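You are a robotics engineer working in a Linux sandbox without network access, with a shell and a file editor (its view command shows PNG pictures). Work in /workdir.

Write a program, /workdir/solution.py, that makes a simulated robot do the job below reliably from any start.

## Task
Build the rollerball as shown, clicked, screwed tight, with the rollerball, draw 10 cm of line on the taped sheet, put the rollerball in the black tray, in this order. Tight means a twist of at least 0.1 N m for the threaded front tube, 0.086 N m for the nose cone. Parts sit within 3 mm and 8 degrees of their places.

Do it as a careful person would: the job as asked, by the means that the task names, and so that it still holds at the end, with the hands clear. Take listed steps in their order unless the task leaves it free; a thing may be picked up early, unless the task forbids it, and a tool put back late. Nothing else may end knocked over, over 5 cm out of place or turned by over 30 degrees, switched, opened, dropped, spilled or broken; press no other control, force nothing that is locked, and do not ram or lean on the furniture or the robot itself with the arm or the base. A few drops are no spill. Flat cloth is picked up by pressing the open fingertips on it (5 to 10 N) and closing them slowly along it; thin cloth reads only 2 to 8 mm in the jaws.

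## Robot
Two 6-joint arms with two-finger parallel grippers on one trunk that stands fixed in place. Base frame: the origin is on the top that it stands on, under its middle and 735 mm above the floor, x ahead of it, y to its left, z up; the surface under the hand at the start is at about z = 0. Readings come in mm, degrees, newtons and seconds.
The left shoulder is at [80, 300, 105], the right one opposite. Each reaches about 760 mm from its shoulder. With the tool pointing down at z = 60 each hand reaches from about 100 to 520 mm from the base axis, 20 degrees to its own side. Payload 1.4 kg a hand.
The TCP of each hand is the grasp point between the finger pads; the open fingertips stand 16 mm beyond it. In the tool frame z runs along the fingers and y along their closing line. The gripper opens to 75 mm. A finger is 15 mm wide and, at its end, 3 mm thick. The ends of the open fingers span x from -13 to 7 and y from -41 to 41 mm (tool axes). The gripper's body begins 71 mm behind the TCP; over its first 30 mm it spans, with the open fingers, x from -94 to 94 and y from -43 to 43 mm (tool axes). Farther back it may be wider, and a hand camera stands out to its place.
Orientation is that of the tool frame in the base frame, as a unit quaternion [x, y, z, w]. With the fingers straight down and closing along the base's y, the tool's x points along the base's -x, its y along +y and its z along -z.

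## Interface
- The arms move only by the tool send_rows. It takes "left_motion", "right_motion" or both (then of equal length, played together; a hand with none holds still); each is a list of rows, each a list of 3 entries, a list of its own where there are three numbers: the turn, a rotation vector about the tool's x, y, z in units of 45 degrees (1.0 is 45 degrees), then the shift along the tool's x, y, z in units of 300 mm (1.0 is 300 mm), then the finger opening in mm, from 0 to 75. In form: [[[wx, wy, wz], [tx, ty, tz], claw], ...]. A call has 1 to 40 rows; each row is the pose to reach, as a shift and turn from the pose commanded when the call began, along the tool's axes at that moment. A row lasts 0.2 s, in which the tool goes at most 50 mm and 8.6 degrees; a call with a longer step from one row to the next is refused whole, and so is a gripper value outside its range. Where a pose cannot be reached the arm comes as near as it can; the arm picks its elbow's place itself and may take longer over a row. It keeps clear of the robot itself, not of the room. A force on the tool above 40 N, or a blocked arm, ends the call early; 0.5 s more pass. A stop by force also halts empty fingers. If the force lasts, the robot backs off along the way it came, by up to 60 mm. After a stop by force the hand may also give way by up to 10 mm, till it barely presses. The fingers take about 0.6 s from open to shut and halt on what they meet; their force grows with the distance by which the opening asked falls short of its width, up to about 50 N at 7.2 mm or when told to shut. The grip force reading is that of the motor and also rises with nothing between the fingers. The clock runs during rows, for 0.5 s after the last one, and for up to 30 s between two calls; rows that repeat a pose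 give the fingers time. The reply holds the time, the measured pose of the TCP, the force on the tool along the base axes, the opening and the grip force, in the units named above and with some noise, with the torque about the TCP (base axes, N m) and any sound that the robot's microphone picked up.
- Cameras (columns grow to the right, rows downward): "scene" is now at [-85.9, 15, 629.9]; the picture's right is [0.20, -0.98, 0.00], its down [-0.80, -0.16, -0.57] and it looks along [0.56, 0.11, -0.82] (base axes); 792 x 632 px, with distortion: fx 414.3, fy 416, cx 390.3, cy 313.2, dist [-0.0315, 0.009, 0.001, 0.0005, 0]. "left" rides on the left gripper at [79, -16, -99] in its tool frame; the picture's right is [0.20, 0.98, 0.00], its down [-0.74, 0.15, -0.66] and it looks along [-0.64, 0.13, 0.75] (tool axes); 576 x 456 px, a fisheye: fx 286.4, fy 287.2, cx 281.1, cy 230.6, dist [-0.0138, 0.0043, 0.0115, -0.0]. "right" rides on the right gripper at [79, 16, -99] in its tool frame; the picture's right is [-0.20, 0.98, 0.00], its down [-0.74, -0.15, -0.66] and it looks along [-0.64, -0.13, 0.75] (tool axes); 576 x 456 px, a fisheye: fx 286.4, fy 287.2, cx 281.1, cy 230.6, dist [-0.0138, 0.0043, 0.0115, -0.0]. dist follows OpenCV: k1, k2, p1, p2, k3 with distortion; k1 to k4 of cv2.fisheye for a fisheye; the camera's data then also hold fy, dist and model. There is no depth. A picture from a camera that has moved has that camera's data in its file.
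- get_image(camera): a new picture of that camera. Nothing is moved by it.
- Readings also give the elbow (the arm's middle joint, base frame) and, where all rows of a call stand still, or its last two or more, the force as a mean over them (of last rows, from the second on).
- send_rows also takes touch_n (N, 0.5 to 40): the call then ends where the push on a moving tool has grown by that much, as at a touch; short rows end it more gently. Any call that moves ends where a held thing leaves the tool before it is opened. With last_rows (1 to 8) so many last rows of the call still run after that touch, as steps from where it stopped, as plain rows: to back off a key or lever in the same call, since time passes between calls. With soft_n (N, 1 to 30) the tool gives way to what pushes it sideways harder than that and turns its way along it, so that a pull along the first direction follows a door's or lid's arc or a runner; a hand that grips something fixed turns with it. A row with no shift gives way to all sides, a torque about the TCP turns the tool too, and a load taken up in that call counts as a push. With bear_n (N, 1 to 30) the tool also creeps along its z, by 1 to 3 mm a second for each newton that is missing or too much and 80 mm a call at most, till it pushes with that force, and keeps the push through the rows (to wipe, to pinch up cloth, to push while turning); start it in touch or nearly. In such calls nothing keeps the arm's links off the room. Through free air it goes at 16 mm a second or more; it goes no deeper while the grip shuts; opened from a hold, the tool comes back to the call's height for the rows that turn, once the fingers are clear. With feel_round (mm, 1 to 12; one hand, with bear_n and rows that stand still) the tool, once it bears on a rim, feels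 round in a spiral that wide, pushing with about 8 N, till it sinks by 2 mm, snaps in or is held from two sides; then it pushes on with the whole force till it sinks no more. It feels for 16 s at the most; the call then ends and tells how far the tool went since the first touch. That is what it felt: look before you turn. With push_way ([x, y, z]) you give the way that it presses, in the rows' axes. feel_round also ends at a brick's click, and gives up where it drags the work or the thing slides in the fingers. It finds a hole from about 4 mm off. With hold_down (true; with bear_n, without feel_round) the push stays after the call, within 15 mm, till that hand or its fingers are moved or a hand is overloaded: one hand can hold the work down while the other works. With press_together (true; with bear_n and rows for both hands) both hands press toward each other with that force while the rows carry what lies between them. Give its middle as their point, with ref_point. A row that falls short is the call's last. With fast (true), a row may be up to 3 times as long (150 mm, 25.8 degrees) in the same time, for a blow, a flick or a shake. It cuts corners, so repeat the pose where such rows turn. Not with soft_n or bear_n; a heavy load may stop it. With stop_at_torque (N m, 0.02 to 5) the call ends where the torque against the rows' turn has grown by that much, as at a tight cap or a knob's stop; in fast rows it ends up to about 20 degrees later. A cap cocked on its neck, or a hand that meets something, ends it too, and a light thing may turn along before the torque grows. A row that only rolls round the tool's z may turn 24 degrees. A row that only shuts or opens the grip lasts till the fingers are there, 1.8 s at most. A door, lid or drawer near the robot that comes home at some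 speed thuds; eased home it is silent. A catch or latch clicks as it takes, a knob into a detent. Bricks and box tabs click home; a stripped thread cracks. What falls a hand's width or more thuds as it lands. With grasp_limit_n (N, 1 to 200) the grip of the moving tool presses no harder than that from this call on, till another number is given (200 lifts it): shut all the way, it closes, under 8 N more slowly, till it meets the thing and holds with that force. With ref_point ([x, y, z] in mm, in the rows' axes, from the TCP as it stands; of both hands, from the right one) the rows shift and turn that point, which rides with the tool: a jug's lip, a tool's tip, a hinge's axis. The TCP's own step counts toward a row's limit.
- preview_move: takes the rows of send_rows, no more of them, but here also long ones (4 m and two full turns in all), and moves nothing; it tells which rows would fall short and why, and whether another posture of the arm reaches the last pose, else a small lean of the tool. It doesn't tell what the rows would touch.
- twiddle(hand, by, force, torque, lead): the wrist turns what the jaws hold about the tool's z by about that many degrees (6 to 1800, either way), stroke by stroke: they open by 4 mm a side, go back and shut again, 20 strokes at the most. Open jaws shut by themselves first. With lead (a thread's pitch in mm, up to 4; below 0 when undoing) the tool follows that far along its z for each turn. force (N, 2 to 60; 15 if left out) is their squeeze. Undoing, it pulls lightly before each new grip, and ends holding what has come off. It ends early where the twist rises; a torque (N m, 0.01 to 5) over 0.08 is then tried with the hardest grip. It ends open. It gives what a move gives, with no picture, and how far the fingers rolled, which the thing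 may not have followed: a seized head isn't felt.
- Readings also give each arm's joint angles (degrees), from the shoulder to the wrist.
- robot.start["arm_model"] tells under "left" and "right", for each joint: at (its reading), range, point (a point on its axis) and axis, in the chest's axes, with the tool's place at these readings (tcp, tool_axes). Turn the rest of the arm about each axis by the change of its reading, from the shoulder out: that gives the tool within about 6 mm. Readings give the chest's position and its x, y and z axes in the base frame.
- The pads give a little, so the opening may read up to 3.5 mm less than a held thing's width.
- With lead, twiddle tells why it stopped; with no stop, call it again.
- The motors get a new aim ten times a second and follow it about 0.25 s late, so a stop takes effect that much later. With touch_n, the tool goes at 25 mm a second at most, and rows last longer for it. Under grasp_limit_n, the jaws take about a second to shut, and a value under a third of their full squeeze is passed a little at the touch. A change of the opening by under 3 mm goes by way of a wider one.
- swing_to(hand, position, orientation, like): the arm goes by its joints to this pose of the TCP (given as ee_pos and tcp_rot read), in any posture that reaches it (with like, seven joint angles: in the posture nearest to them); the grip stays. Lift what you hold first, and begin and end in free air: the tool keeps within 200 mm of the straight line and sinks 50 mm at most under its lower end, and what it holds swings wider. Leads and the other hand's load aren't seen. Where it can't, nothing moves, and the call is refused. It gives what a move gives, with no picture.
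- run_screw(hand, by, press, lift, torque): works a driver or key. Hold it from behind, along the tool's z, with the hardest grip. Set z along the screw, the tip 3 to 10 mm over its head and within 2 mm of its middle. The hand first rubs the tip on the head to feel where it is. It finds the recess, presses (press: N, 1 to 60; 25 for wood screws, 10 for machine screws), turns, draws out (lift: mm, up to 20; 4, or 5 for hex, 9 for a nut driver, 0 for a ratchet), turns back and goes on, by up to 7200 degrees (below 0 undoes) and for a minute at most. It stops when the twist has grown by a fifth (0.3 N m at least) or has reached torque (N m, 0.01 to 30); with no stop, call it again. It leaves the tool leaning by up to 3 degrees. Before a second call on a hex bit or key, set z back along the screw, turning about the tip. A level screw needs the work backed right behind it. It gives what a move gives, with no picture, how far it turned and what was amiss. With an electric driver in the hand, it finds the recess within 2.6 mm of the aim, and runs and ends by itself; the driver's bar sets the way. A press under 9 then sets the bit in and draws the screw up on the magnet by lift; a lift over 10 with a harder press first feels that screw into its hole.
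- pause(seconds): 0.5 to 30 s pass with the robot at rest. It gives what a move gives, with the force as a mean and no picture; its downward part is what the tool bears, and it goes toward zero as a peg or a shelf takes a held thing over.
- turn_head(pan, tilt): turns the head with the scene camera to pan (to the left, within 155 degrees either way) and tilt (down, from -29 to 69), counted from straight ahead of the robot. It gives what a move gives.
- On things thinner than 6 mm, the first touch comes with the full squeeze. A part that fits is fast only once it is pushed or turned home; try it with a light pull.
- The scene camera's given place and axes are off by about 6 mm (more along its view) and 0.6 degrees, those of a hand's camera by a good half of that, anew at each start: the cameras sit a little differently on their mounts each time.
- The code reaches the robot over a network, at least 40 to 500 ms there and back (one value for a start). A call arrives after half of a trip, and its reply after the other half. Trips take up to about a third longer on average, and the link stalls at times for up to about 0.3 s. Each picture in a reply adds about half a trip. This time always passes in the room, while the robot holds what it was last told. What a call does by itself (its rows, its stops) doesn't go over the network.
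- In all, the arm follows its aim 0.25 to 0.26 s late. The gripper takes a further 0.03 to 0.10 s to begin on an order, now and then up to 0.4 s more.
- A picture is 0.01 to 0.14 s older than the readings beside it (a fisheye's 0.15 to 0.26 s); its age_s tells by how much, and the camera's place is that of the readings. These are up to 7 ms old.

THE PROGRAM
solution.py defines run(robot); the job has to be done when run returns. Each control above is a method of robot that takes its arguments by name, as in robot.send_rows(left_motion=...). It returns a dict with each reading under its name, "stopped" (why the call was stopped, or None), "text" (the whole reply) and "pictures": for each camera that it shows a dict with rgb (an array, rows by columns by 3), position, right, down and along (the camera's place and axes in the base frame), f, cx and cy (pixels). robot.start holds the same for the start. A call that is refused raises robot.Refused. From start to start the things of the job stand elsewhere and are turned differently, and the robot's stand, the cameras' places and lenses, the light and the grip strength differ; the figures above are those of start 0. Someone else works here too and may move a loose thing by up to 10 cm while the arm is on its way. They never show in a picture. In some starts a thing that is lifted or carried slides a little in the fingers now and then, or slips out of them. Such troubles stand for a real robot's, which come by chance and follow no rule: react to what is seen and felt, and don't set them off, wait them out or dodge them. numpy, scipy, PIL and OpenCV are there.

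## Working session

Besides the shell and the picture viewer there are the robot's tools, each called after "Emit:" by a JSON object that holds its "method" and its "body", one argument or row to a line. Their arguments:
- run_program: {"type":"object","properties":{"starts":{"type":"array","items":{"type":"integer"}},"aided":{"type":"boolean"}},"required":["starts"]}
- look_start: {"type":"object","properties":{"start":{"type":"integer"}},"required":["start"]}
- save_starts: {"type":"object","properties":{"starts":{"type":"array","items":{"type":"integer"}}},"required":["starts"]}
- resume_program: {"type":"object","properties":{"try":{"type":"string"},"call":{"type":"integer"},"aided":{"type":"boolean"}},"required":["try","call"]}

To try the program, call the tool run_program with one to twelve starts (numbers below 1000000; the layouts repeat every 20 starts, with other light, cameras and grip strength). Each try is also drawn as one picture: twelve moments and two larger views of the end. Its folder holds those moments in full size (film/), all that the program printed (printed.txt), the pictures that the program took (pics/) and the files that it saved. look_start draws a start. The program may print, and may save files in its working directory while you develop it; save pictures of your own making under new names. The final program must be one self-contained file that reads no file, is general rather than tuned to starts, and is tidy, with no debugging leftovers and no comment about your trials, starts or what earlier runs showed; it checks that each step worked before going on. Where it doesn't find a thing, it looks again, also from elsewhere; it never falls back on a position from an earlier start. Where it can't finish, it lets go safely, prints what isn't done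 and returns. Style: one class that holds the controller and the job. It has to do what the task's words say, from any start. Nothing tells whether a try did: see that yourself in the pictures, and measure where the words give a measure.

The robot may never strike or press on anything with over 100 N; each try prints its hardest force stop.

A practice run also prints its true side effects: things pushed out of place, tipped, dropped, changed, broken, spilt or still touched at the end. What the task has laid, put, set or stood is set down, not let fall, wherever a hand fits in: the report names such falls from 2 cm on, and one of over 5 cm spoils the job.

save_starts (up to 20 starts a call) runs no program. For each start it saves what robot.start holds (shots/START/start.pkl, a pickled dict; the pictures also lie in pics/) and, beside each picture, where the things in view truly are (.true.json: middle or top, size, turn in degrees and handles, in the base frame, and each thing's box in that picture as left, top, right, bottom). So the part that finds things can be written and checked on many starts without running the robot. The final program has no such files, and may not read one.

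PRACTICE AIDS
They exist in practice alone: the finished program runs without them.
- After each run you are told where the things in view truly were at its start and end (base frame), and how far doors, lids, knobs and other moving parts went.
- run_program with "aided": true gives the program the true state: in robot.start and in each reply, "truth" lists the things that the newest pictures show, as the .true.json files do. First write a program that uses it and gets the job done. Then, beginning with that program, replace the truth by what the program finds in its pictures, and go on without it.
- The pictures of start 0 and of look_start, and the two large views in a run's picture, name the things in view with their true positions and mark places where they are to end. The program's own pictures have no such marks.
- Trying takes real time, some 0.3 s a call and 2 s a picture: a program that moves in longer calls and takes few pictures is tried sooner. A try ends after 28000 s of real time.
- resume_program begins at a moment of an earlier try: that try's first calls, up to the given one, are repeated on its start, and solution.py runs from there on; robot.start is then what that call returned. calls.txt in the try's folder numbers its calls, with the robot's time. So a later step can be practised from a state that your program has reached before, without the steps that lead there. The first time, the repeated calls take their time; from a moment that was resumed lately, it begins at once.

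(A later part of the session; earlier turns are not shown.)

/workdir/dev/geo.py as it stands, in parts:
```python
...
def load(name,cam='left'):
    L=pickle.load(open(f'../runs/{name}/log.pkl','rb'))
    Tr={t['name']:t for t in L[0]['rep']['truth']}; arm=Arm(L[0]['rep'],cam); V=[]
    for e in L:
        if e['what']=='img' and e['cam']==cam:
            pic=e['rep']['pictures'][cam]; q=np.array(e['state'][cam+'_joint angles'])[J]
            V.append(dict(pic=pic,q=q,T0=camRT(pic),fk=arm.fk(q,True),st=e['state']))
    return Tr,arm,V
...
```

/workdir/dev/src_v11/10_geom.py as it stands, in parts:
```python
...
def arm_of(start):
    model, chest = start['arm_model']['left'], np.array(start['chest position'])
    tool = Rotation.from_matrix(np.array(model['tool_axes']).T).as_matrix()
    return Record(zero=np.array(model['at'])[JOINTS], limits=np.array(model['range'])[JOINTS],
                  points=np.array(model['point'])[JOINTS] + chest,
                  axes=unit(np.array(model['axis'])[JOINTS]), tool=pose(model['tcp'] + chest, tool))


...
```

```bash
cd /workdir; cat dev/src/44_pen.py
```

```text
    # ------------------------------------------------------------ using the pen

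    def stroke(self, side):
        """Draw a line along the sheet, so far beside its middle. Tells where it begins and ends."""
        sheet = self.frame('sheet')
        along = sheet[:3, 0] * np.sign(sheet[0, 0])
        start, end = (sheet[:3, 3] + way * STROKE / 2 * along + side * np.cross(UP, along) for way in (-1, 1))

        options = [(yaw, lean) for lean in (172, 165, 158) for yaw in (-105, -112, -98)]
        if self.pitch(PEN) < 0:
            options = [(yaw, lean) for lean in (-172, -165, -158) for yaw in (0, 30, -30, 60)]

        def writing(option):
            return [self.carrying(PEN, PEN_LENGTH, point, self.azimuth(sheet[:3, 3]) + option[0], option[1])
                    for point in (start + 35 * UP, start, end)]

        self.rise()
        for _ in range(2):
            self.watch(PEN)
            hover, first, _ = writing(self.choose(options, writing))
            self.travel(hover)
        self.lower(shifted(first, -15 * UP), touch=3, stage=25)
        tool, ends = self.tool(), [carry(self.frame(PEN.name), PEN_LENGTH * UP)]
        self.send([shifted(tool, (end - start) * k) for k in np.linspace(-0.12, 1, 29).clip(0)],
                  bear_n=3, push_way=(self.read[:3, :3].T @ -UP).tolist())
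        ends.append(carry(self.frame(PEN.name), PEN_LENGTH * UP))
        self.move(shifted(self.tool(), 30 * UP))
        return [np.r_[tip[:2], sheet[2, 3]] for tip in ends]

    def inked(self, start, end):
        """How much of a line shows between two points of the sheet, seen from one side or both."""
        along = unit(end - start)
        across = np.cross(UP, along)
        grid = ((start + end) / 2 + np.arange(-80, 80, 0.5)[:, None, None] * along
                + np.arange(-16, 16, 0.25)[:, None] * across)
        ink = np.zeros(80, bool)
        for side in (70, -70):
            self.travel(self.leaning(pose(start + 80 * along + side * across + 115 * UP, pointing(heading(along), 0))))
            shot = self.look()
            self.fit([shot], ['sheet'], radius=8)
            strip = sample(shot.image, self.pixels(shot, grid)).mean(2).reshape(80, 4, -1).mean(1)
            valley = np.minimum(strip[:, :-20], strip[:, 20:]) - strip[:, 10:-10]
            ink |= valley.max(1) > 0.1 * np.median(strip)
            if 2 * ink.sum() >= LINE:
                break
        return 2 * ink.sum()

    def draw(self):
        """Take the pen in a writing grip, draw a line on a free lane of the sheet and measure it."""
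        self.fetch(PEN, 105, 138)
        drawn = self.inked(*self.stroke(next(self.lanes)))
        if drawn < LINE:
            raise RuntimeError(f'only {drawn} mm of the line show')
        print(f'The line is {drawn} mm long.')

    def find_tray(self):
        """Find the black tray. Gives the shot that shows it."""
        places = self.frame('holder')[:2, 3] + [(120, 0), (120, -110), (110, 80), (50, -60), (50, 80)]
        for shot in self.lookouts(places):
            frame = self.spot_rectangle(shot, TRAY_SIZE, lambda tone: np.clip(-tone.light, 0, 0.8), 560)
            if frame is not None and self.align_tray(shot, frame, 8):
                return shot
        raise RuntimeError('the black tray was not found')

    def align_tray(self, shot, frame, doubt):
        """Fit the tray's long sides to a shot, up to so far beside a pose. Tells if they are there."""
        self.place('tray', TRAY, frame, 0)
        moves = [frame @ pose((0, y, 0), turn(z=yaw)) @ inverse(frame)
                 for y in around(doubt, 2) for yaw in around(12, 2)]
        self.place('tray', TRAY, self.best_move(shot, ['tray'], moves, 3) @ frame, (2, 2, 0.3, 0.1, 0.1, 1))
        self.fit([shot], ['tray'], radius=3, steady=True)
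        return match(shot, self.outline(shot, 'tray'), 2)[1] > 0.47 - self.caution / 150

    def in_tray(self):
        """Tells if the pen is thought to lie with both its ends in the tray."""
        ends = carry(inverse(self.frame('tray')) @ self.frame(PEN.name), np.outer((0, PEN_LENGTH), UP))
        return (np.abs(ends) < (TRAY_SIZE[0] / 2, TRAY_SIZE[1] / 2 - 2, 20)).all()

    def put_away(self):
        """Lay the pen along the middle of the tray, and see from above that it lies there."""
        def laying(yaw, height):
            tray = self.frame('tray')
            lean = np.copysign(90, self.pitch(PEN))
            return self.carrying(PEN, PEN_LENGTH / 2, tray[:3, 3] + height * UP, heading(tray[:3, 0]) + yaw, lean)

        self.find_tray()
        if not self.load and self.in_tray():
            return
        self.fetch(PEN, 80, 138)
        yaws = (0, 180) if self.frame('tray')[1, 0] < 0 else (180, 0)
        yaw = self.choose(yaws, lambda yaw: (laying(yaw, 14), laying(yaw, 45)))
        self.fly(laying(yaw, 45))
        if not self.align_tray(self.watch(PEN), self.frame('tray'), 16):
            raise RuntimeError('the tray is not where it was')
        self.settle(laying(yaw, 32))
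        self.lower(laying(yaw, 9), touch=4, stage=25)
        left = self.frame(PEN.name)
        self.set_fingers(28)
        self.expect(PEN, self.lying(PEN, carry(left, PEN.grip * UP), heading(left[:3, 2])))
        self.rise()
        self.opening = 75.0
        share = self.fit([self.find_tray()], [PEN.name], radius=14, steady=True)[PEN.name]
        if share < 0.28 or not self.in_tray():
            raise LookupError('the pen does not show in the tray')
```

```bash
cd /workdir; python3 - <<'E'
import cv2, numpy as np, glob
fs=sorted(glob.glob('runs/045_start2010/pics/*_left.png'))[-20:]
ims=[]
for f in fs:
    im=cv2.imread(f); im=cv2.resize(im,(384,304),interpolation=cv2.INTER_AREA)
    cv2.putText(im,f.split('/')[-1][:3],(5,20),0,0.7,(0,255,255),2); ims.append(im)
cv2.imwrite('v/s2010.png',np.vstack([np.hstack(ims[i:i+5]) for i in range(0,20,5)]))
E
ls runs/045_start2010/pics | grep scene
```

```text
000_scene.json
000_scene.png
```

View /workdir/v/s2010.png

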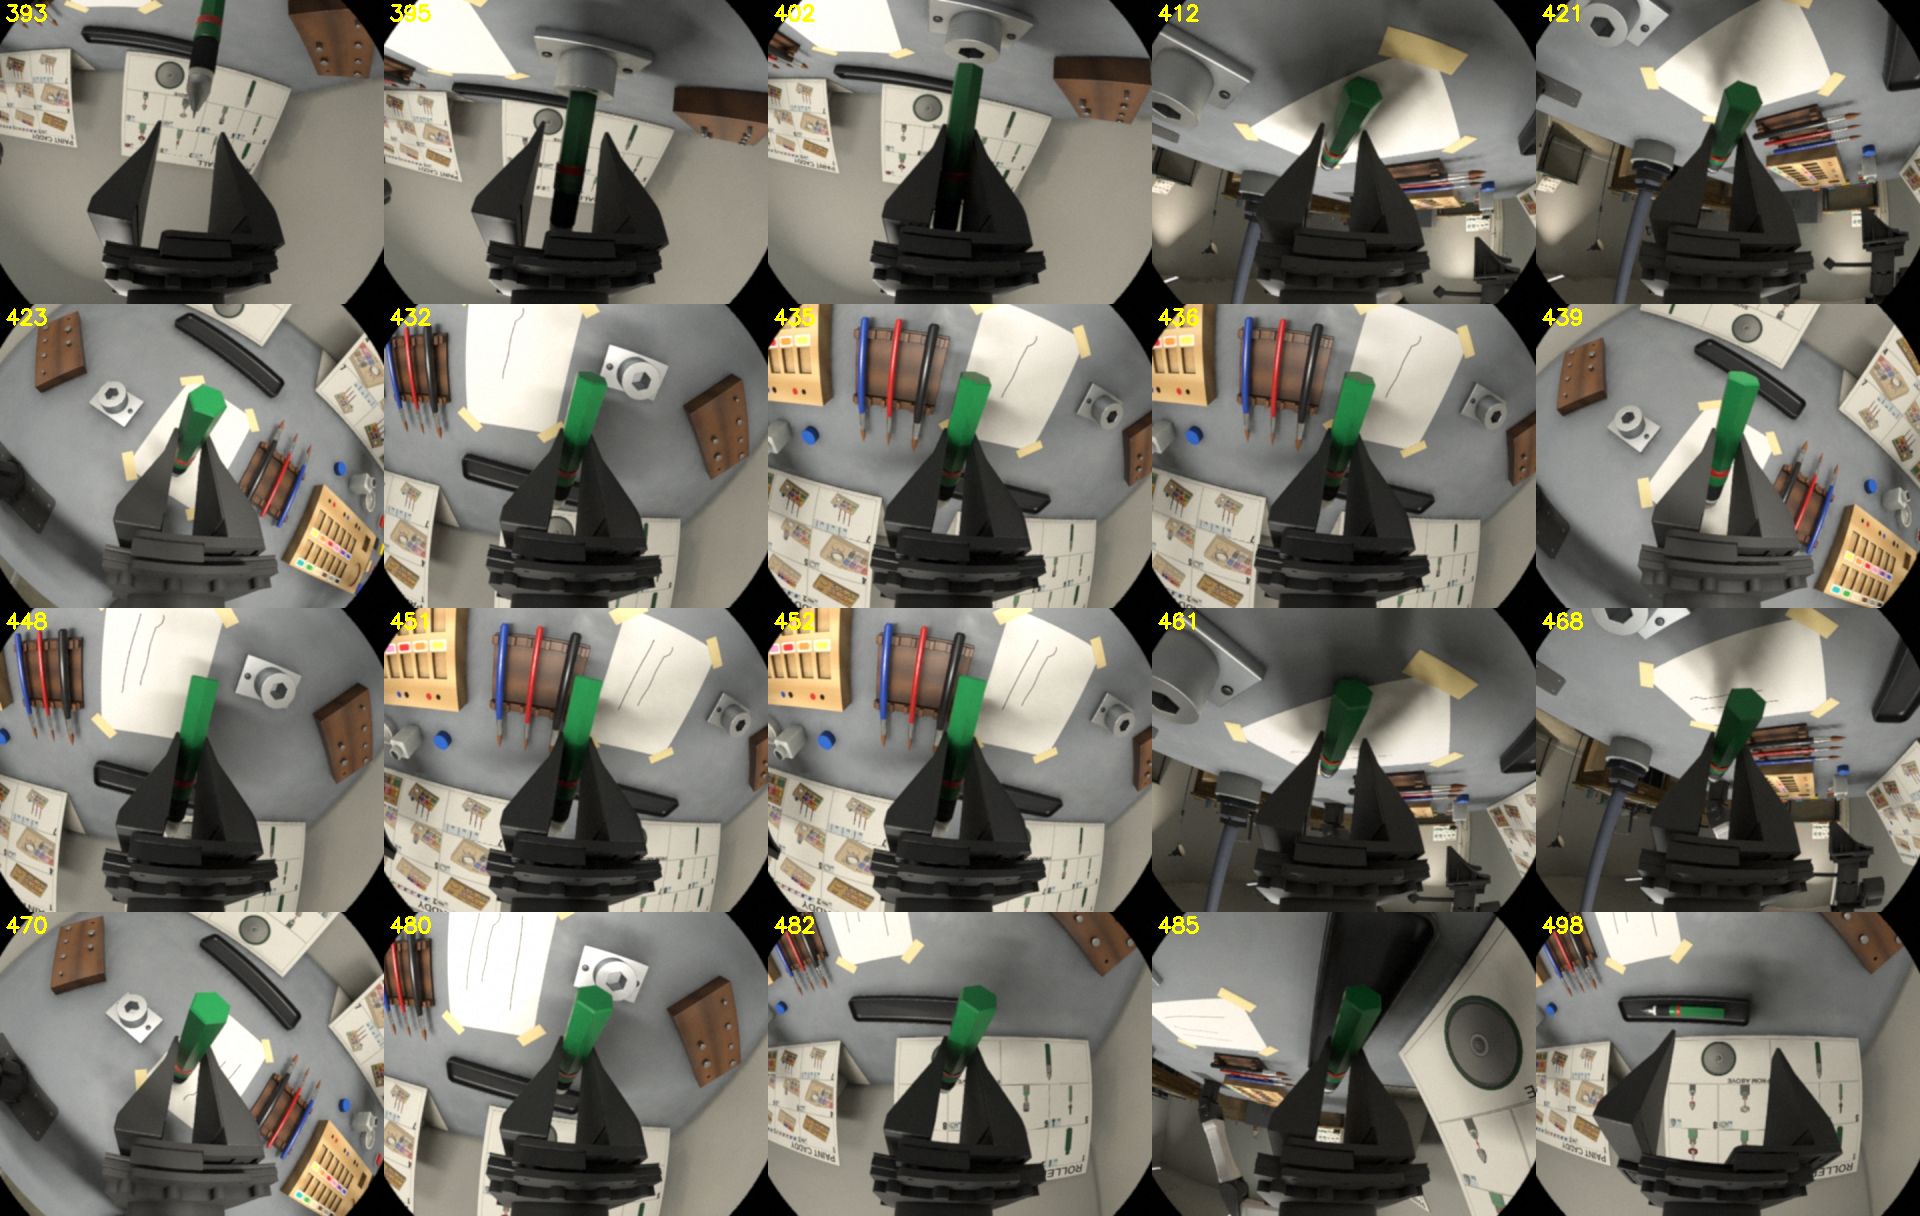

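```bash
cd /workdir; python3 - <<'E'
import cv2, numpy as np, glob, re
# Independent measure: the end frame of the film (scene camera), rectified by the sheet's own corners (176 x 124 mm).
out=[];crops=[]
for run in ('044','045'):
  for d in sorted(glob.glob(f'runs/{run}_start*')):
    f=sorted(glob.glob(d+'/film/*.png'))[-1]
    im=cv2.imread(f)
    print(d,f.split('/')[-1],im.shape)
E
sed -n 1,80p dev/lines.py; cat runs/045_start3004/printed.txt; head -30 runs/045_start3004/calls.txt; ls runs/045_start3004/pics | grep png | head
```

```text
runs/044_start1000 11_702s.png (400, 640, 3)
runs/044_start1001 11_787s.png (400, 640, 3)
runs/044_start1004 11_698s.png (400, 640, 3)
runs/044_start1006 11_713s.png (400, 640, 3)
runs/044_start1007 11_789s.png (400, 640, 3)
runs/044_start1009 11_781s.png (400, 640, 3)
runs/044_start1012 11_797s.png (400, 640, 3)
runs/044_start1013 11_832s.png (400, 640, 3)
runs/044_start1015 11_768s.png (400, 640, 3)
runs/044_start1016 11_793s.png (400, 640, 3)
runs/044_start1018 11_866s.png (400, 640, 3)
runs/044_start1019 11_805s.png (400, 640, 3)
runs/045_start2002 11_732s.png (400, 640, 3)
runs/045_start2003 11_663s.png (400, 640, 3)
runs/045_start2005 11_762s.png (400, 640, 3)
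runs/045_start2008 11_647s.png (400, 640, 3)
runs/045_start2010 11_728s.png (400, 640, 3)
runs/045_start2011 11_629s.png (400, 640, 3)
runs/045_start2014 11_705s.png (400, 640, 3)
runs/045_start2017 11_733s.png (400, 640, 3)
runs/045_start3004 11_664s.png (400, 640, 3)
runs/045_start3009 11_771s.png (400, 640, 3)
runs/045_start3016 11_622s.png (400, 640, 3)
runs/045_start3019 11_679s.png (400, 640, 3)
"""python3 lines.py RUN: rectifies the sheet in the last pictures of each try and measures the ink, with the sheet as the scale"""
import sys,glob,json,re
exec(compile(''.join(open(f).read() for f in sorted(glob.glob('/workdir/dev/src/*.py'))),'src','exec'))
K=3
class One(Job):
    def __init__(s,f):
        c=json.load(open(f[:-3]+'json')); c['rgb']=cv2.imread(f)[...,::-1]; s.cam=camera_of(c); im=c['rgb'].astype(np.float32)
        s.shot=Record(name='shot',lens=c,image=im,maps=edge_maps(im),gap=17); s.values={'mount':np.zeros(6),'shot':np.zeros(6)}; s.bodies={}; s.table=0.
        s.mount=MOUNT; s.arm=Record(points=np.array([[80,300,0.]])); s.place('fingers',fingers(17),np.eye(4),0,held=True)
    def camera(s,shot,values): return s.cam
MOUNT=pose((79,-16,-99),np.array([[.2,.98,0],[-.74,.15,-.66],[-.64,.13,.75]]).T)
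def rectify(f):
    j=One(f); fr=j.spot_rectangle(j.shot,SHEET_SIZE,lambda tone:np.clip(tone.light,-.1,.6),450)
    if fr is None: return 0,None
    j.place('sheet',SHEET,fr,(30,30,15,4,4,10))
    for r in (30,22,12,6,3): sh=j.fit([j.shot],['sheet'],radius=r,steady=True)['sheet']
    fr=j.frame('sheet'); n=len(j.outline(j.shot,'sheet').points)
    if fr[0,0]<0: fr=fr@pose(rotation=turn(z=180))
    U=np.stack(np.broadcast_arrays(np.arange(-96,96,1/K)[None],np.arange(-70,70,1/K)[:,None],0.),-1); p=np.float32(j.pixels(j.shot,carry(fr,U)))
    return sh*n*(sh>.5)*min(1,length(p[210,100]-p[210,470])/200),cv2.remap(cv2.imread(f),p[...,0],p[...,1],cv2.INTER_CUBIC)
def ink(im):
    g=cv2.blur(im.mean(2),(3,1)); v=np.zeros_like(g); v[8:-8]=np.minimum(g[:-16],g[16:])-g[8:-8]
    m=np.uint8(v>.07*np.median(g)); m[:55]=m[-55:]=0; m[:,:36]=m[:,-36:]=0
    n,lab,st,_=cv2.connectedComponentsWithStats(m); keep=np.isin(lab,[k for k in range(1,n) if st[k,2]>15 and st[k,4]<10*st[k,2]])
    rows=cv2.connectedComponents(cv2.dilate(np.uint8(keep.any(1))[:,None],np.ones((9,1))))
    return [v for v in (round(keep[rows[1][:,0]==k].any(0).sum()/K) for k in range(1,rows[0])) if v>15]
out=[]
for d in sorted(glob.glob(f'/workdir/runs/{sys.argv[1]}_start*')):
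    fs=sorted(glob.glob(d+'/pics/*_left.png'),key=lambda f:int(re.findall(r'(\d+)_left',f)[0]))[-6:]
    c=[(n,im,ink(im)) for n,im in map(rectify,fs) if n]
    c.sort(key=lambda e:-e[0]-1000*(sum(e[2])>50))
    im=c[0][1] if c else np.zeros((125*K,176*K,3),np.uint8); print(d.split('start')[1],[e[2] for e in c])
    im=cv2.resize(im,(384,280),interpolation=cv2.INTER_AREA); cv2.rectangle(im,(16,15),(368,265),(0,0,255),1)
    for k in range(0,176,10): cv2.line(im,(16+2*k,255 if k%50 else 245),(16+2*k,265),(0,0,255),1)
    cv2.putText(im,f"{d.split('start')[1]} {c and c[0][2]}",(90,40),0,.6,(255,0,0),2); out.append(im)
while len(out)%4: out.append(out[0]*0)
cv2.imwrite('/workdir/v/a.png',np.vstack([np.hstack(out[i:i+4]) for i in range(0,len(out),4)]))
Trouble: the taped sheet was not found.
The line is 124 mm long.
The job is done.
1 1.6 s send_rows
2 3.9 s send_rows
3 4.0 s get_image
4 6.7 s send_rows
5 6.9 s get_image
6 10.6 s send_rows
7 10.8 s get_image
8 14.3 s send_rows
9 14.5 s get_image
10 17.6 s send_rows
11 17.7 s get_image
12 21.1 s send_rows
13 21.2 s get_image
14 23.5 s send_rows
15 23.7 s get_image
16 27.0 s send_rows
17 27.2 s get_image
18 31.2 s send_rows
19 31.4 s get_image
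20 34.2 s send_rows
21 34.3 s get_image
22 40.7 s send_rows
23 42.2 s send_rows
24 42.4 s get_image
25 45.4 s send_rows
26 45.6 s get_image
27 49.3 s send_rows
28 49.5 s get_image
29 56.2 s send_rows
30 59.9 s send_rows
000_left.png
000_right.png
000_scene.png
003_left.png
006_left.png
008_left.png
011_left.png
013_left.png
016_left.png
018_left.png
```

```bash
cd /workdir; cat > dev/lines2.py <<'E'
import cv2, numpy as np, glob, json
K=2
SH={0:None}
out=[]
for d in sorted(glob.glob('/workdir/runs/044_start*'))+sorted(glob.glob('/workdir/runs/045_start*')):
    c=json.load(open(d+'/pics/000_scene.json')); im=cv2.imread(sorted(glob.glob(d+'/film/*.png'))[-1])
    h,w=cv2.imread(d+'/pics/000_scene.png').shape[:2]; s=min(400/h,640/w); ox,oy=(640-w*s)/2,(400-h*s)/2
    R=np.array([c['right'],c['down'],c['along']]); P=np.array(c['position'])
    def rect(x0,x1,y0,y1,K):
        U=np.stack(np.broadcast_arrays(np.arange(x0,x1,1/K)[None],np.arange(y1,y0,-1/K)[:,None],0.),-1)
        q=(U-P)@R.T; Km=np.array([[c['f'],0,c['cx']],[0,c.get('fy',c['f']),c['cy']],[0,0,1.]])
        p=cv2.projectPoints(q.reshape(-1,3),np.zeros(3),np.zeros(3),Km,np.array(c['dist'],float))[0].reshape(*U.shape[:2],2)
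        p=np.float32((p+.5)*s-.5+(ox,oy)); return cv2.remap(im,p[...,0],p[...,1],cv2.INTER_CUBIC)
    big=rect(130,410,-130,330,1).astype(np.float32).min(2)
    ker=-np.ones((144,196),np.float32); ker[10:-10,10:-10]=(144*196-124*176)/(124*176)
    r=cv2.matchTemplate(big,ker,cv2.TM_CCORR); y,x=np.unravel_index(r.argmax(),r.shape); cx,cy=130+x+98,330-y-72
    t=rect(cx-100,cx+100,cy-72,cy+72,K); g=t.astype(np.float32).mean(2)
    prof=np.median(g[50*K:94*K],0); e=np.gradient(cv2.GaussianBlur(prof[None],(0,0),1.5)[0]); a=e[:30*K].argmax(); b=170*K+e[170*K:].argmin(); sc=176/(b-a)
    v=np.zeros_like(g); v[12:-12]=np.minimum(g[:-24],g[24:])-g[12:-12]; v=cv2.blur(v,(3,1))
    m=np.uint8(v>.06*np.median(g)); m[:26*K]=m[-26*K:]=0; m[:,:a+8*K]=m[:,b-8*K:]=0
    n,lab,st,_=cv2.connectedComponentsWithStats(cv2.morphologyEx(m,cv2.MORPH_CLOSE,np.ones((1,7))))
    L=[round(st[k,2]*sc) for k in range(1,n) if st[k,2]>20*K]
    name=d.split('start')[1]; print(name,L,'sheet px',(b-a)/K,[l.strip() for l in open(d+'/printed.txt') if 'line' in l])
    t=cv2.resize(t,(300,216),interpolation=cv2.INTER_AREA); cv2.putText(t,f'{name} {L}',(55,38),0,.55,(255,0,0),2); out.append(t)
cv2.imwrite('/workdir/v/lines_all.png',np.vstack([np.hstack(out[i:i+6]) for i in range(0,24,6)]))
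E
python3 dev/lines2.py
python3 - <<'E'
import cv2, numpy as np, glob
fs=sorted(glob.glob('/workdir/runs/045_start3004/pics/*_left.png'))[1:13]
ims=[]
for f in fs:
    im=cv2.imread(f); im=cv2.resize(im,(384,304),interpolation=cv2.INTER_AREA)
    cv2.putText(im,f.split('/')[-1][:3],(5,20),0,0.7,(0,255,255),2); ims.append(im)
cv2.imwrite('/workdir/v/s3004.png',np.vstack([np.hstack(ims[i:i+4]) for i in range(0,12,4)]))
E
```

```text
1000 [124] sheet px 178.0 ['The line is 124 mm long.']
1001 [125] sheet px 178.5 ['The line is 124 mm long.']
1004 [121] sheet px 177.5 ['The line is 124 mm long.']
1006 [127] sheet px 174.0 ['The line is 126 mm long.']
1007 [127] sheet px 175.0 ['The line is 128 mm long.']
1009 [122] sheet px 179.0 ['The line is 118 mm long.']
1012 [129] sheet px 178.0 ['The line is 128 mm long.']
1013 [124] sheet px 177.0 ['The line is 126 mm long.']
1015 [123] sheet px 183.0 ['The line is 124 mm long.']
1016 [128] sheet px 176.5 ['The line is 128 mm long.']
1018 [122] sheet px 172.5 ['The line is 122 mm long.']
1019 [119] sheet px 174.5 ['The line is 118 mm long.']
2002 [125] sheet px 174.0 ['The line is 124 mm long.']
2003 [127] sheet px 174.5 ['The line is 124 mm long.']
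2005 [109] sheet px 176.0 ['The line is 122 mm long.']
2008 [129] sheet px 178.5 ['The line is 128 mm long.']
2010 [120, 86, 100] sheet px 175.0 ['Trouble: only 76 mm of the line show.', 'Trouble: only 98 mm of the line show.', 'The line is 116 mm long.']
2011 [126] sheet px 173.0 ['The line is 128 mm long.']
2014 [126] sheet px 178.5 ['The line is 126 mm long.']
2017 [122] sheet px 176.0 ['The line is 122 mm long.']
3004 [123] sheet px 179.0 ['The line is 124 mm long.']
3009 [125] sheet px 178.5 ['The line is 124 mm long.']
3016 [126] sheet px 175.0 ['The line is 126 mm long.']
3019 [121] sheet px 176.0 ['The line is 122 mm long.']
```

View /workdir/v/lines_all.png

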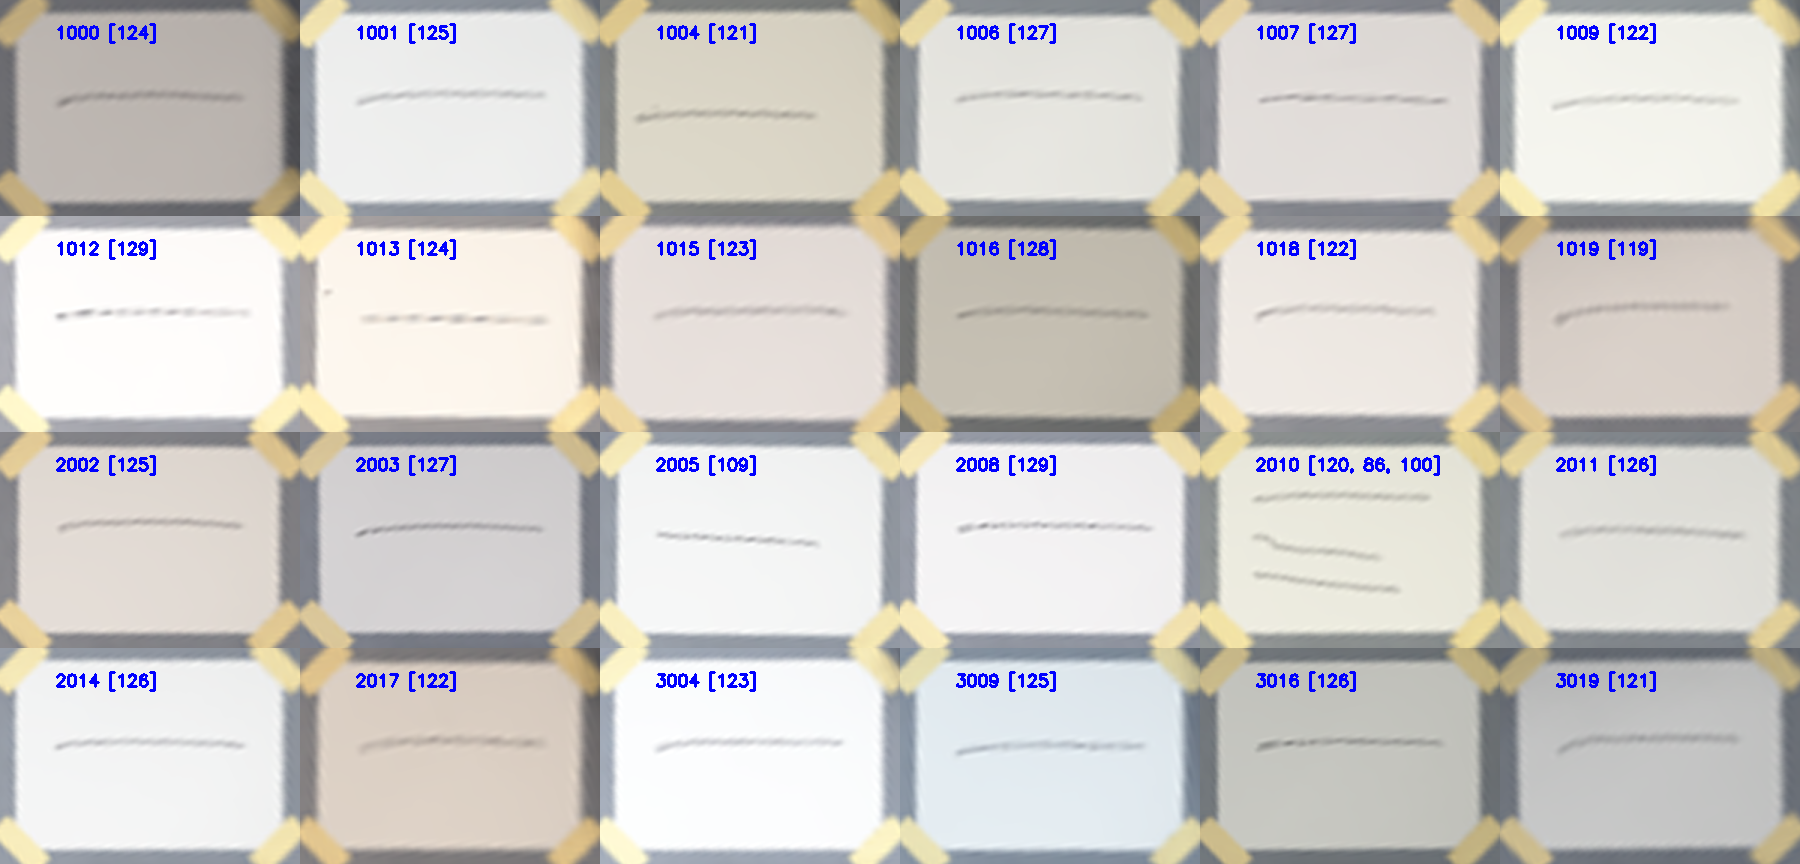

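View /workdir/v/s3004.png

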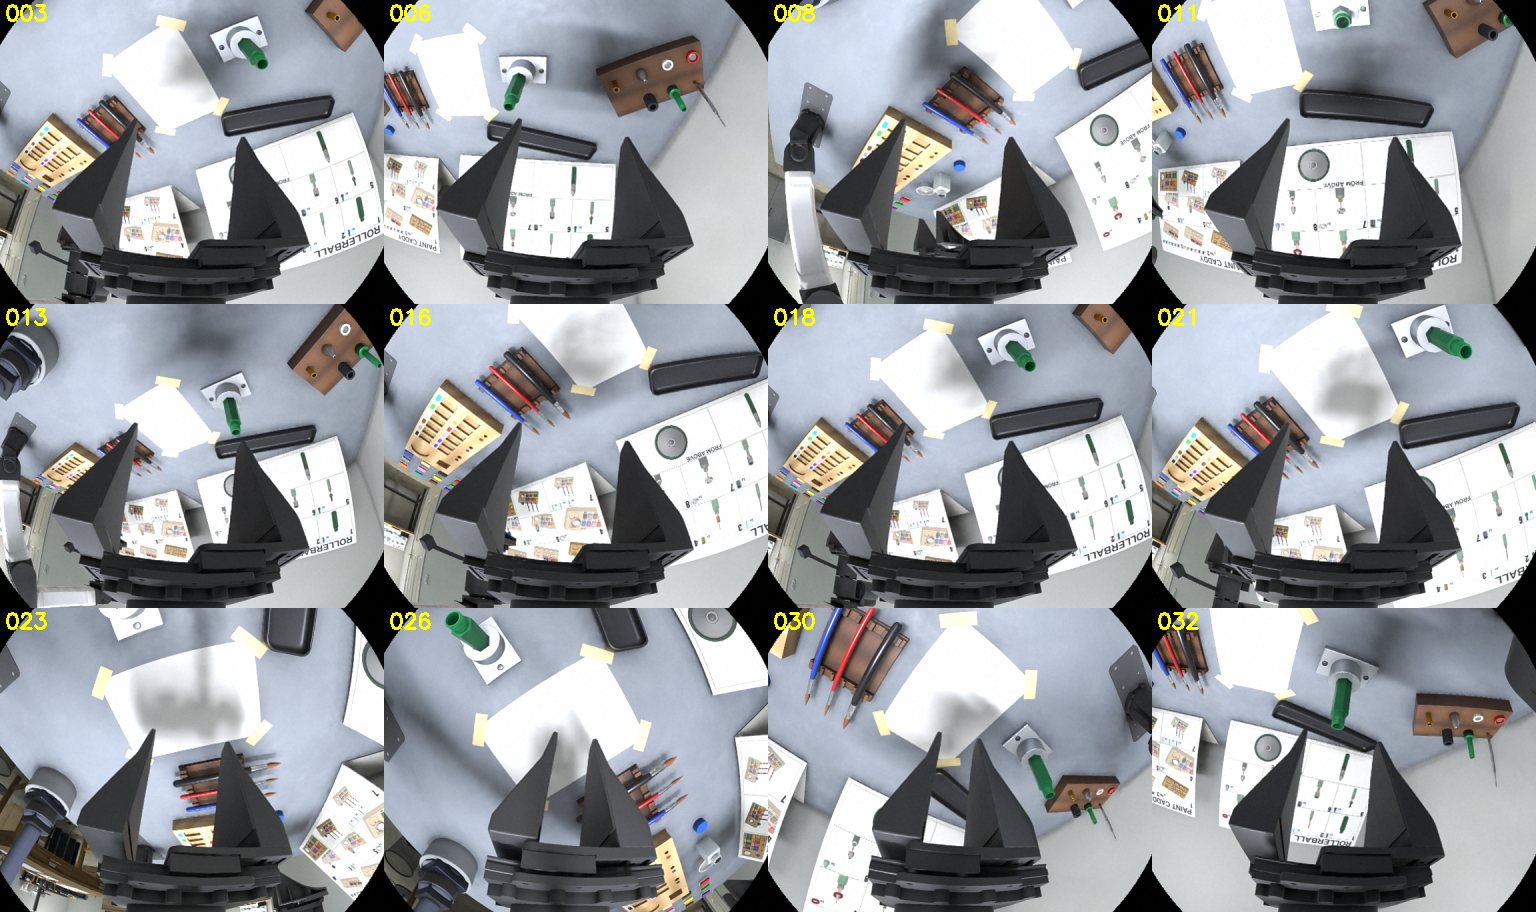

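```bash
cd /workdir; python3 - <<'E'
import cv2, numpy as np, glob
fs=sorted(glob.glob('runs/045_start2005/pics/*_left.png'))[-8:]
ims=[]
for f in fs:
    im=cv2.imread(f); im=cv2.resize(im,(480,380),interpolation=cv2.INTER_AREA)
    cv2.putText(im,f.split('/')[-1][:3],(5,20),0,0.7,(0,255,255),2); ims.append(im)
cv2.imwrite('v/s2005.png',np.vstack([np.hstack(ims[i:i+4]) for i in range(0,8,4)]))
E
cat dev/rp.py; cat dev/mk.sh; cat dev/hook.py; cat dev/src/49_run.py; sed -n 1,80p dev/src/00_head.py
```

```text
"""replay: python3 rp.py RUN  -> runs /workdir/solution.py against the pictures of a logged run"""
import sys,glob,pickle,os,runpy
d=glob.glob(f'/workdir/runs/{sys.argv[1]}*')[0]; L=pickle.load(open(d+'/log.pkl','rb'))
class R:
    replay=1; Refused=type('Refused',(Exception,),{})
    def __init__(s): s.start=L[0][2]; s.i=1
    def get_image(s,camera):
        while L[s.i][0]!='get_image': s.i+=1
        s.i+=1; s.sync(); return L[s.i-1][2]
    def sync(s):
        j=s.i-1
        while L[j][0]=='get_image': j-=1
        import inspect
        f=inspect.currentframe()
        while f is not None:
            o=f.f_locals.get('self')
            if hasattr(o,'note'): o.note(L[j][2]); break
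            f=f.f_back
    def send_rows(s,**kw):
        if L[s.i][0]!='get_image': s.i+=1
        j=s.i-1
        while L[j][0]=='get_image': j-=1
        return L[j][2]
    pause=send_rows
os.makedirs('/workdir/v/rp',exist_ok=True); os.chdir('/workdir/v/rp'); os.system('rm -f fit_*')
runpy.run_path('/workdir/solution.py')['run'](R())
#!/bin/bash
# dev build: sources + hooks (+ extra files)
cd /workdir/dev; cat src/*.py hook.py "$@" > /workdir/solution.py


# ================= dev hooks
import pickle, sys, os, time, traceback
np.set_printoptions(precision=2, suppress=True, linewidth=200)
class Tap:
    def __init__(s, r): s.r=r; s.log=[('start',{},r.start)]; s.start=r.start; s.Refused=r.Refused; s.truth={t['name']:t for t in r.start.get('truth',[])}
    def __getattr__(s, name):
        def f(**kw):
            rep=getattr(s.r,name)(**kw); s.log.append((name,kw,rep))
            if name=='get_image': s.truth.update({t['name']:t for t in rep.get('truth',[])})
            return rep
        return f
def overlay(job, shot, names, tag):
    im=(255*(shot.image[...,::-1]/255)**0.75).astype(np.uint8); k=2
    im=cv2.resize(im,None,fx=k,fy=k,interpolation=cv2.INTER_CUBIC)
    for n in names:
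        for u in job.outline(shot,n).pixels:
            x,y=np.int32(((u+.5)*k-.5).round()); im[y,x]=(255,0,255) if n not in ('sheet','holder','rollerball','board','tray','fingers') else (0,0,255) if n!='rollerball' else (0,255,255)
    im=np.ascontiguousarray(im[::-1,::-1]); cv2.putText(im,tag,(300,900),0,0.6,(0,255,255),1)
    job.nfit=getattr(job,'nfit',0)+1; cv2.imwrite(f'fit_{job.nfit:03d}.jpg',im,[1,92])
class Dev(Job):
    def fit(self, shots, names, *a, **kw):
        r=Job.fit(self,shots,names,*a,**kw)
        if len(shots)==1 and not getattr(self,'quiet',0):
            tag=' '.join(f'{n.split()[-1]} {v:.2f}' for n,v in r.items()); overlay(self,shots[-1],names,tag)
            if min(r.values())<0.4: print(f'  fit{self.nfit} c{len(self.robot.log)-1}',tag,'slack',self.slack)
        return r
    def recover(self,thing):
        print('  recover',thing.name,'c',len(self.robot.log)-1,'fit',self.nfit,'held' if self.load else '')
        Job.recover(self,thing)
        t=self.robot.truth.get({'brass weight':'brass balance weight'}.get(thing.name,thing.name)); f=self.frame(thing.name)
        print('NOTE  ->',thing.name[-4:],'c',len(self.robot.log)-1,carry(f,thing.height/2*UP).round(),'S' if stands(f) else round(bearing(f)),t and (t['centre'],t['tilt'],t['yaw']))
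    def watch(self,thing,others=()):
        s=Job.watch(self,thing,others)
        print('  held',thing.name[-5:],'c',len(self.robot.log)-1,'fit',self.nfit,self.local(thing.name)[:3,3].round(1),round(self.pitch(thing),1),self.gap,(self.on_pen(thing)-thing.stop*UP).round(1) if others else '')
        return s
    def confirm(self,shots,thing,frames,*a):
        sc=[np.mean([self.likeness(s,thing,f) for s in shots]) for f in frames if shots]
        print('  confirm',thing.name[-5:],'c',len(self.robot.log)-1,len(shots),[(*frames[k][:3,3].round().tolist(),'S' if stands(frames[k]) else round(bearing(frames[k])),round(float(sc[k]),2)) for k in np.argsort(sc)[::-1][:3]])
        return Job.confirm(self,shots,thing,frames,*a)
    def check(self,thing,spot):
        self.best=None; r=Job.check(self,thing,spot); b=self.best
        print('  check',thing.name[-5:],'c',len(self.robot.log)-1,'fit',self.nfit,spot.round(),r,b and (b.spot.round(),'S' if stands(b.frame) else round(bearing(b.frame)),round(float(b.weight),2))); return r
    def locate(self,*a):
        self.quiet=True; self.best=Job.locate(self,*a); self.quiet=False; return self.best
    def release(self,part):
        def lk(shot,thing,frame):
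            r=Job.likeness(self,shot,thing,frame); e=match(shot,self.outline(shot,thing.name),6)[1]; overlay(self,shot,[thing.name],'release'); print('NOTE' if r+e<0.45 else ' ','shows',thing.name[-5:],round(float(r+e),2),'fit',self.nfit); return r
        self.likeness=lk
        try: Job.release(self,part)
        finally: del self.likeness
    def inked(self,*a): r=Job.inked(self,*a); print('line',r); return r
    def align_tray(self,shot,*a):
        r=Job.align_tray(self,shot,*a); print('  tray',self.frame('tray')[:3,3],round(heading(self.frame('tray')[:3,0]),1),round(match(shot,self.outline(shot,'tray'),2)[1],2)); return r
    def screw(self,part):
        n=len(self.robot.log); Job.screw(self,part); print('  tight',len(self.robot.log)-n,[e[2]['left_moment'][2] for e in self.robot.log[-7:]])
def run(robot):
    tap=Tap(robot); job=Dev(tap)
    t0=time.time(); out=sys.stdout; sys.stdout=open('out.txt','w') if type(robot).__name__!='R' else out
    try: MAIN(job)
    except Exception as e: print('GAVE UP c',len(tap.log),repr(e),[(f.name,f.lineno) for f in traceback.extract_tb(e.__traceback__)][-4:],'gap',job.gap)
    finally:
        print('calls',len(tap.log),'pics',sum(e[0]=='get_image' for e in tap.log),'t',job.reply['time'],'cpu',round(time.process_time()),'real',round(time.time()-t0))
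        if sys.stdout is not out:
            sys.stdout.close(); sys.stdout=out; print(*[l[:90] for l in dict.fromkeys(open('out.txt').read().split('\n')) if l.startswith(('GAVE','calls','line','NOTE','Trouble','Not done','The job'))],sep='\n')
        if type(robot).__name__!='R': pickle.dump(tap.log,open('log.pkl','wb'))
MAIN=lambda job: job.run()
    # ------------------------------------------------------------ the whole job

    def recover(self, thing):
        """After a trouble, get the hand clear, and search for the thing if it is lost."""
        if not self.load:
            self.headroom = HEADROOM
            self.set_fingers(max(self.gap, 2 * thing.radius + 14))
        self.rise()
        if self.last_seen is not None:
            self.search(thing)
            self.last_seen = None

    def attempt(self, step, thing):
        """Do a step with a thing, and after a trouble try it again. Tells if it got done.

        A LookupError means that the thing is not where it was thought to be.
        """
        self.last_seen, self.checked, self.blocked = None, [], []
        for tries in range(TRIES):
            self.caution = min(4 * tries, 12)
            try:
                if tries and thing:
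                    self.recover(thing)
                step()
                return True
            except (RuntimeError, LookupError, ValueError, cv2.error) as trouble:
                print(f'Trouble: {trouble}.')
                if isinstance(trouble, LookupError) and thing and self.last_seen is None and not self.load:
                    self.last_seen = self.frame(thing.name)[:3, 3]
        return False

    def set_down(self):
        """Lower what the hand holds until it touches the sheet, and let go of it."""
        if self.load:
            spot = self.frame('sheet')[:3, 3]
            goal = pose(spot, pointing(self.azimuth(spot), 0))
            self.fly(shifted(goal, 110 * UP))
            self.lower(shifted(goal, 15 * UP), touch=4, stage=30)
            self.set_fingers(40)

    def withdraw(self):
        """Open the hand and lift it clear."""
        self.set_fingers(max(self.gap, 30))
        self.headroom = HEADROOM
        self.rise()

    def run(self):
        steps = [('finding the sheet and the barrel', self.calibrate, None),
                 ('finding the parts', self.find_board, None),
                 *((f'fitting the {part.name}', partial(self.fit_part, part), part) for part in PARTS),
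                 ('drawing the line', self.draw, PEN), ('putting the rollerball in the tray', self.put_away, PEN)]
        while steps and self.attempt(*steps[0][1:]):
            steps.pop(0)
        self.attempt(self.set_down, None)
        self.attempt(self.withdraw, None)
        print('Not done: ' + ', '.join(step[0] for step in steps) + '.' if steps else 'The job is done.')


def run(robot):
    Job(robot).run()
"""Build the rollerball, draw a line with it and lay it in the tray, all with the left hand.

Lengths are in mm, angles in degrees, poses are 4 x 4 matrices. Things are found by fitting the
edges of simple solids to the pictures. The same fit calibrates the arm and its camera.
"""
from functools import partial
from itertools import cycle, islice, product
from types import SimpleNamespace as Record

import cv2
import numpy as np
from scipy.ndimage import map_coordinates
from scipy.spatial.transform import Rotation

UP = np.array([0.0, 0.0, 1.0])
BORDER = 80  # pixels round an edge map
JOINTS = [0, 1, 3, 4, 5, 6]  # the readings that belong to real joints
```

View /workdir/v/s2005.png

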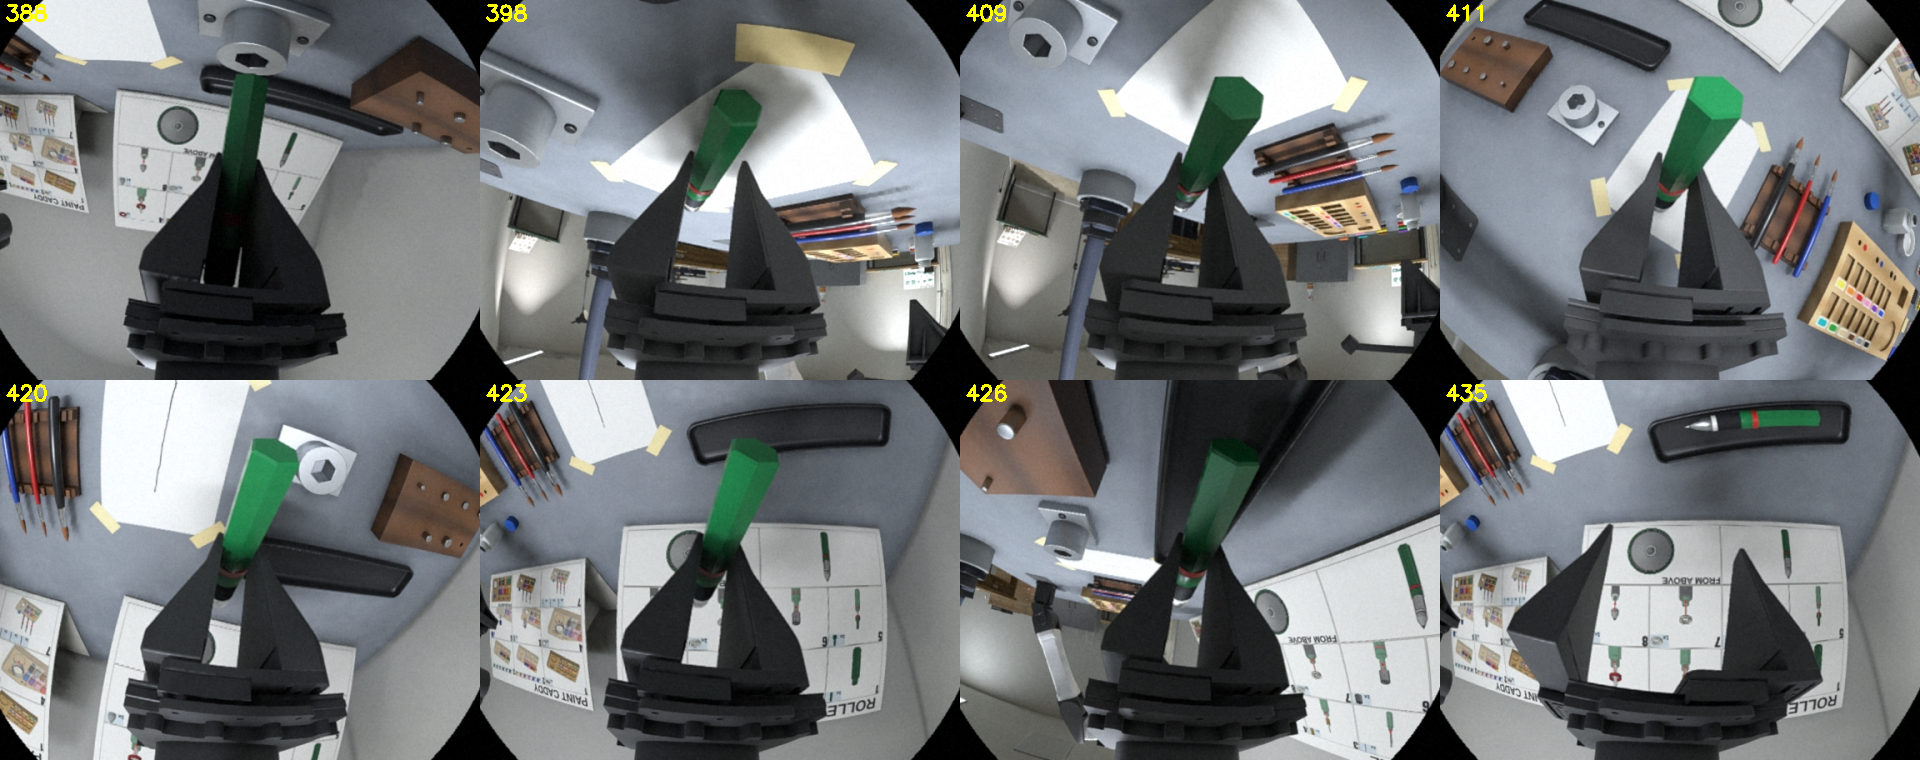

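```bash
cd /workdir; grep -n "def sample" -A14 dev/src/*.py; grep -n "TRIES\|STROKE\|^LINE\|lanes" dev/src/*.py; grep -n "def pixels" -A12 dev/src/*.py; grep -n "def leaning" -A22 dev/src/*.py; grep -n "def inside\|def visible\|def in_view\|def within" -A10 dev/src/*.py
```

```text
dev/src/30_vision.py:37:def sample(image, pixels):
dev/src/30_vision.py-38-    """An image's values between its pixels."""
dev/src/30_vision.py-39-    where = [pixels[..., 1], pixels[..., 0]]
dev/src/30_vision.py-40-    if image.ndim == 2:
dev/src/30_vision.py-41-        return map_coordinates(image, where, order=1, mode='nearest')
dev/src/30_vision.py-42-    return np.stack([map_coordinates(plane, where, order=1, mode='nearest') for plane in np.moveaxis(image, 2, 0)], -1)
dev/src/30_vision.py-43-
dev/src/30_vision.py-44-
dev/src/30_vision.py-45-def in_picture(shot, pixels):
dev/src/30_vision.py-46-    """Which pixels lie well within a shot and within the round rim of its lens."""
dev/src/30_vision.py-47-    lens, size = shot.lens, np.array(shot.image.shape[1::-1])
dev/src/30_vision.py-48-    return ((pixels > 3) & (pixels < size - 4)).all(-1) & (length(pixels - (lens['cx'], lens['cy'])) < 1.04 * lens['f'])
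dev/src/30_vision.py-49-
dev/src/30_vision.py-50-
dev/src/30_vision.py-51-def edge_maps(image):
dev/src/25_things.py:80:TRIES = 7  # how often a step is tried
dev/src/25_things.py:81:STROKE = 122  # the length that is drawn
dev/src/25_things.py:82:LINE = 106  # how much of it must show
dev/src/35_search.py:7:    planes = np.stack([feature * shown, shown], -1).astype(np.float32)
dev/src/35_search.py:12:        upright = cv2.warpAffine(planes, warp, (side, side))
dev/src/35_search.py:51:    planes = np.clip(128 + np.dstack([60 * tone.light, 80 * tone.warm, 160 * tone.green]), 0, 255).astype(np.uint8)
dev/src/35_search.py:52:    planes[~shown] = np.median(planes[shown], 0)
dev/src/35_search.py:54:        odd = cv2.morphologyEx(planes[..., 0], cv2.MORPH_TOPHAT, np.ones((5, 5))) > 12
dev/src/35_search.py:56:        odd = length(cv2.GaussianBlur(planes.astype(np.float32), (0, 0), 0.8) - cv2.medianBlur(planes, 41)) > 13
dev/src/40_job.py:16:        self.lanes = cycle([0, -25, 25, -45, 45, -12, 12])  # how far beside the sheet's middle lines are drawn
dev/src/44_pen.py:7:        start, end = (sheet[:3, 3] + way * STROKE / 2 * along + side * np.cross(UP, along) for way in (-1, 1))
dev/src/44_pen.py:51:        drawn = self.inked(*self.stroke(next(self.lanes)))
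dev/src/49_run.py:19:        for tries in range(TRIES):
dev/src/40_job.py:237:    def pixels(self, shot, points):
dev/src/40_job.py-238-        return to_pixels(shot.lens, carry(inverse(self.camera(shot, self.values)), points))
dev/src/40_job.py-239-
dev/src/40_job.py-240-    def frames(self, shot, names, values):
dev/src/40_job.py-241-        """The poses of things in a shot's camera."""
dev/src/40_job.py-242-        hand, world = inverse(self.eye(values)), inverse(self.camera(shot, values))
dev/src/40_job.py-243-        return {name: (hand if self.bodies[name].held else world) @ self.local(name, values) for name in names}
dev/src/40_job.py-244-
dev/src/40_job.py-245-    def outline(self, shot, name, edges=None):
dev/src/40_job.py-246-        self.bodies['fingers'].solid = fingers(shot.gap)
dev/src/40_job.py-247-        frames = self.frames(shot, self.bodies, self.values)
dev/src/40_job.py-248-        blockers = [(body.solid, frames[other], body.margin) for other, body in self.bodies.items()
dev/src/40_job.py-249-                    if other not in (name, 'sheet', 'tray')]
dev/src/40_job.py:53:    def leaning(self, goal, pivot=TIPS):
dev/src/40_job.py-54-        """A pose, tilted outwards about a point of the tool as far as the arm needs to reach it."""
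dev/src/40_job.py-55-        point = carry(goal, pivot)
dev/src/40_job.py-56-        for extra in range(0, 60, 2):
dev/src/40_job.py-57-            result = turned(goal, turn(*turn(z=self.azimuth(point)) @ [0, -extra, 0]), point)
dev/src/40_job.py-58-            if self.posture(result) is not None:
dev/src/40_job.py-59-                return result
dev/src/40_job.py-60-        return goal
dev/src/40_job.py-61-
dev/src/40_job.py-62-    def to_bounds(self, points):
dev/src/40_job.py-63-        """How far points are from the side wall, the leaflet and the low things beyond the sheet."""
dev/src/40_job.py-64-        holder = self.frame('holder')
dev/src/40_job.py-65-        ahead, left = ((points - holder[:3, 3]) @ holder[:3, :2] * np.sign(holder[0, 0])).T
dev/src/40_job.py-66-        up = points[..., 2] - self.table
dev/src/40_job.py-67-        beside, above = BRUSHES + left, up - 25
dev/src/40_job.py-68-        to_brushes = np.hypot(beside.clip(0), above.clip(0)) + np.maximum(beside, above).clip(max=0)
dev/src/40_job.py-69-        return np.minimum.reduce([WALL - left, LEAFLET + 0.3 * up - ahead, to_brushes])
dev/src/40_job.py-70-
dev/src/40_job.py-71-    def room(self, goal, spared=(), extra=0):
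dev/src/40_job.py-72-        """How much room the arm has at a pose: to itself, the table, the bounds and all things not spared.
dev/src/40_job.py-73-
dev/src/40_job.py-74-        All but the fingers count as thicker by an extra.
dev/src/40_job.py-75-        """
```

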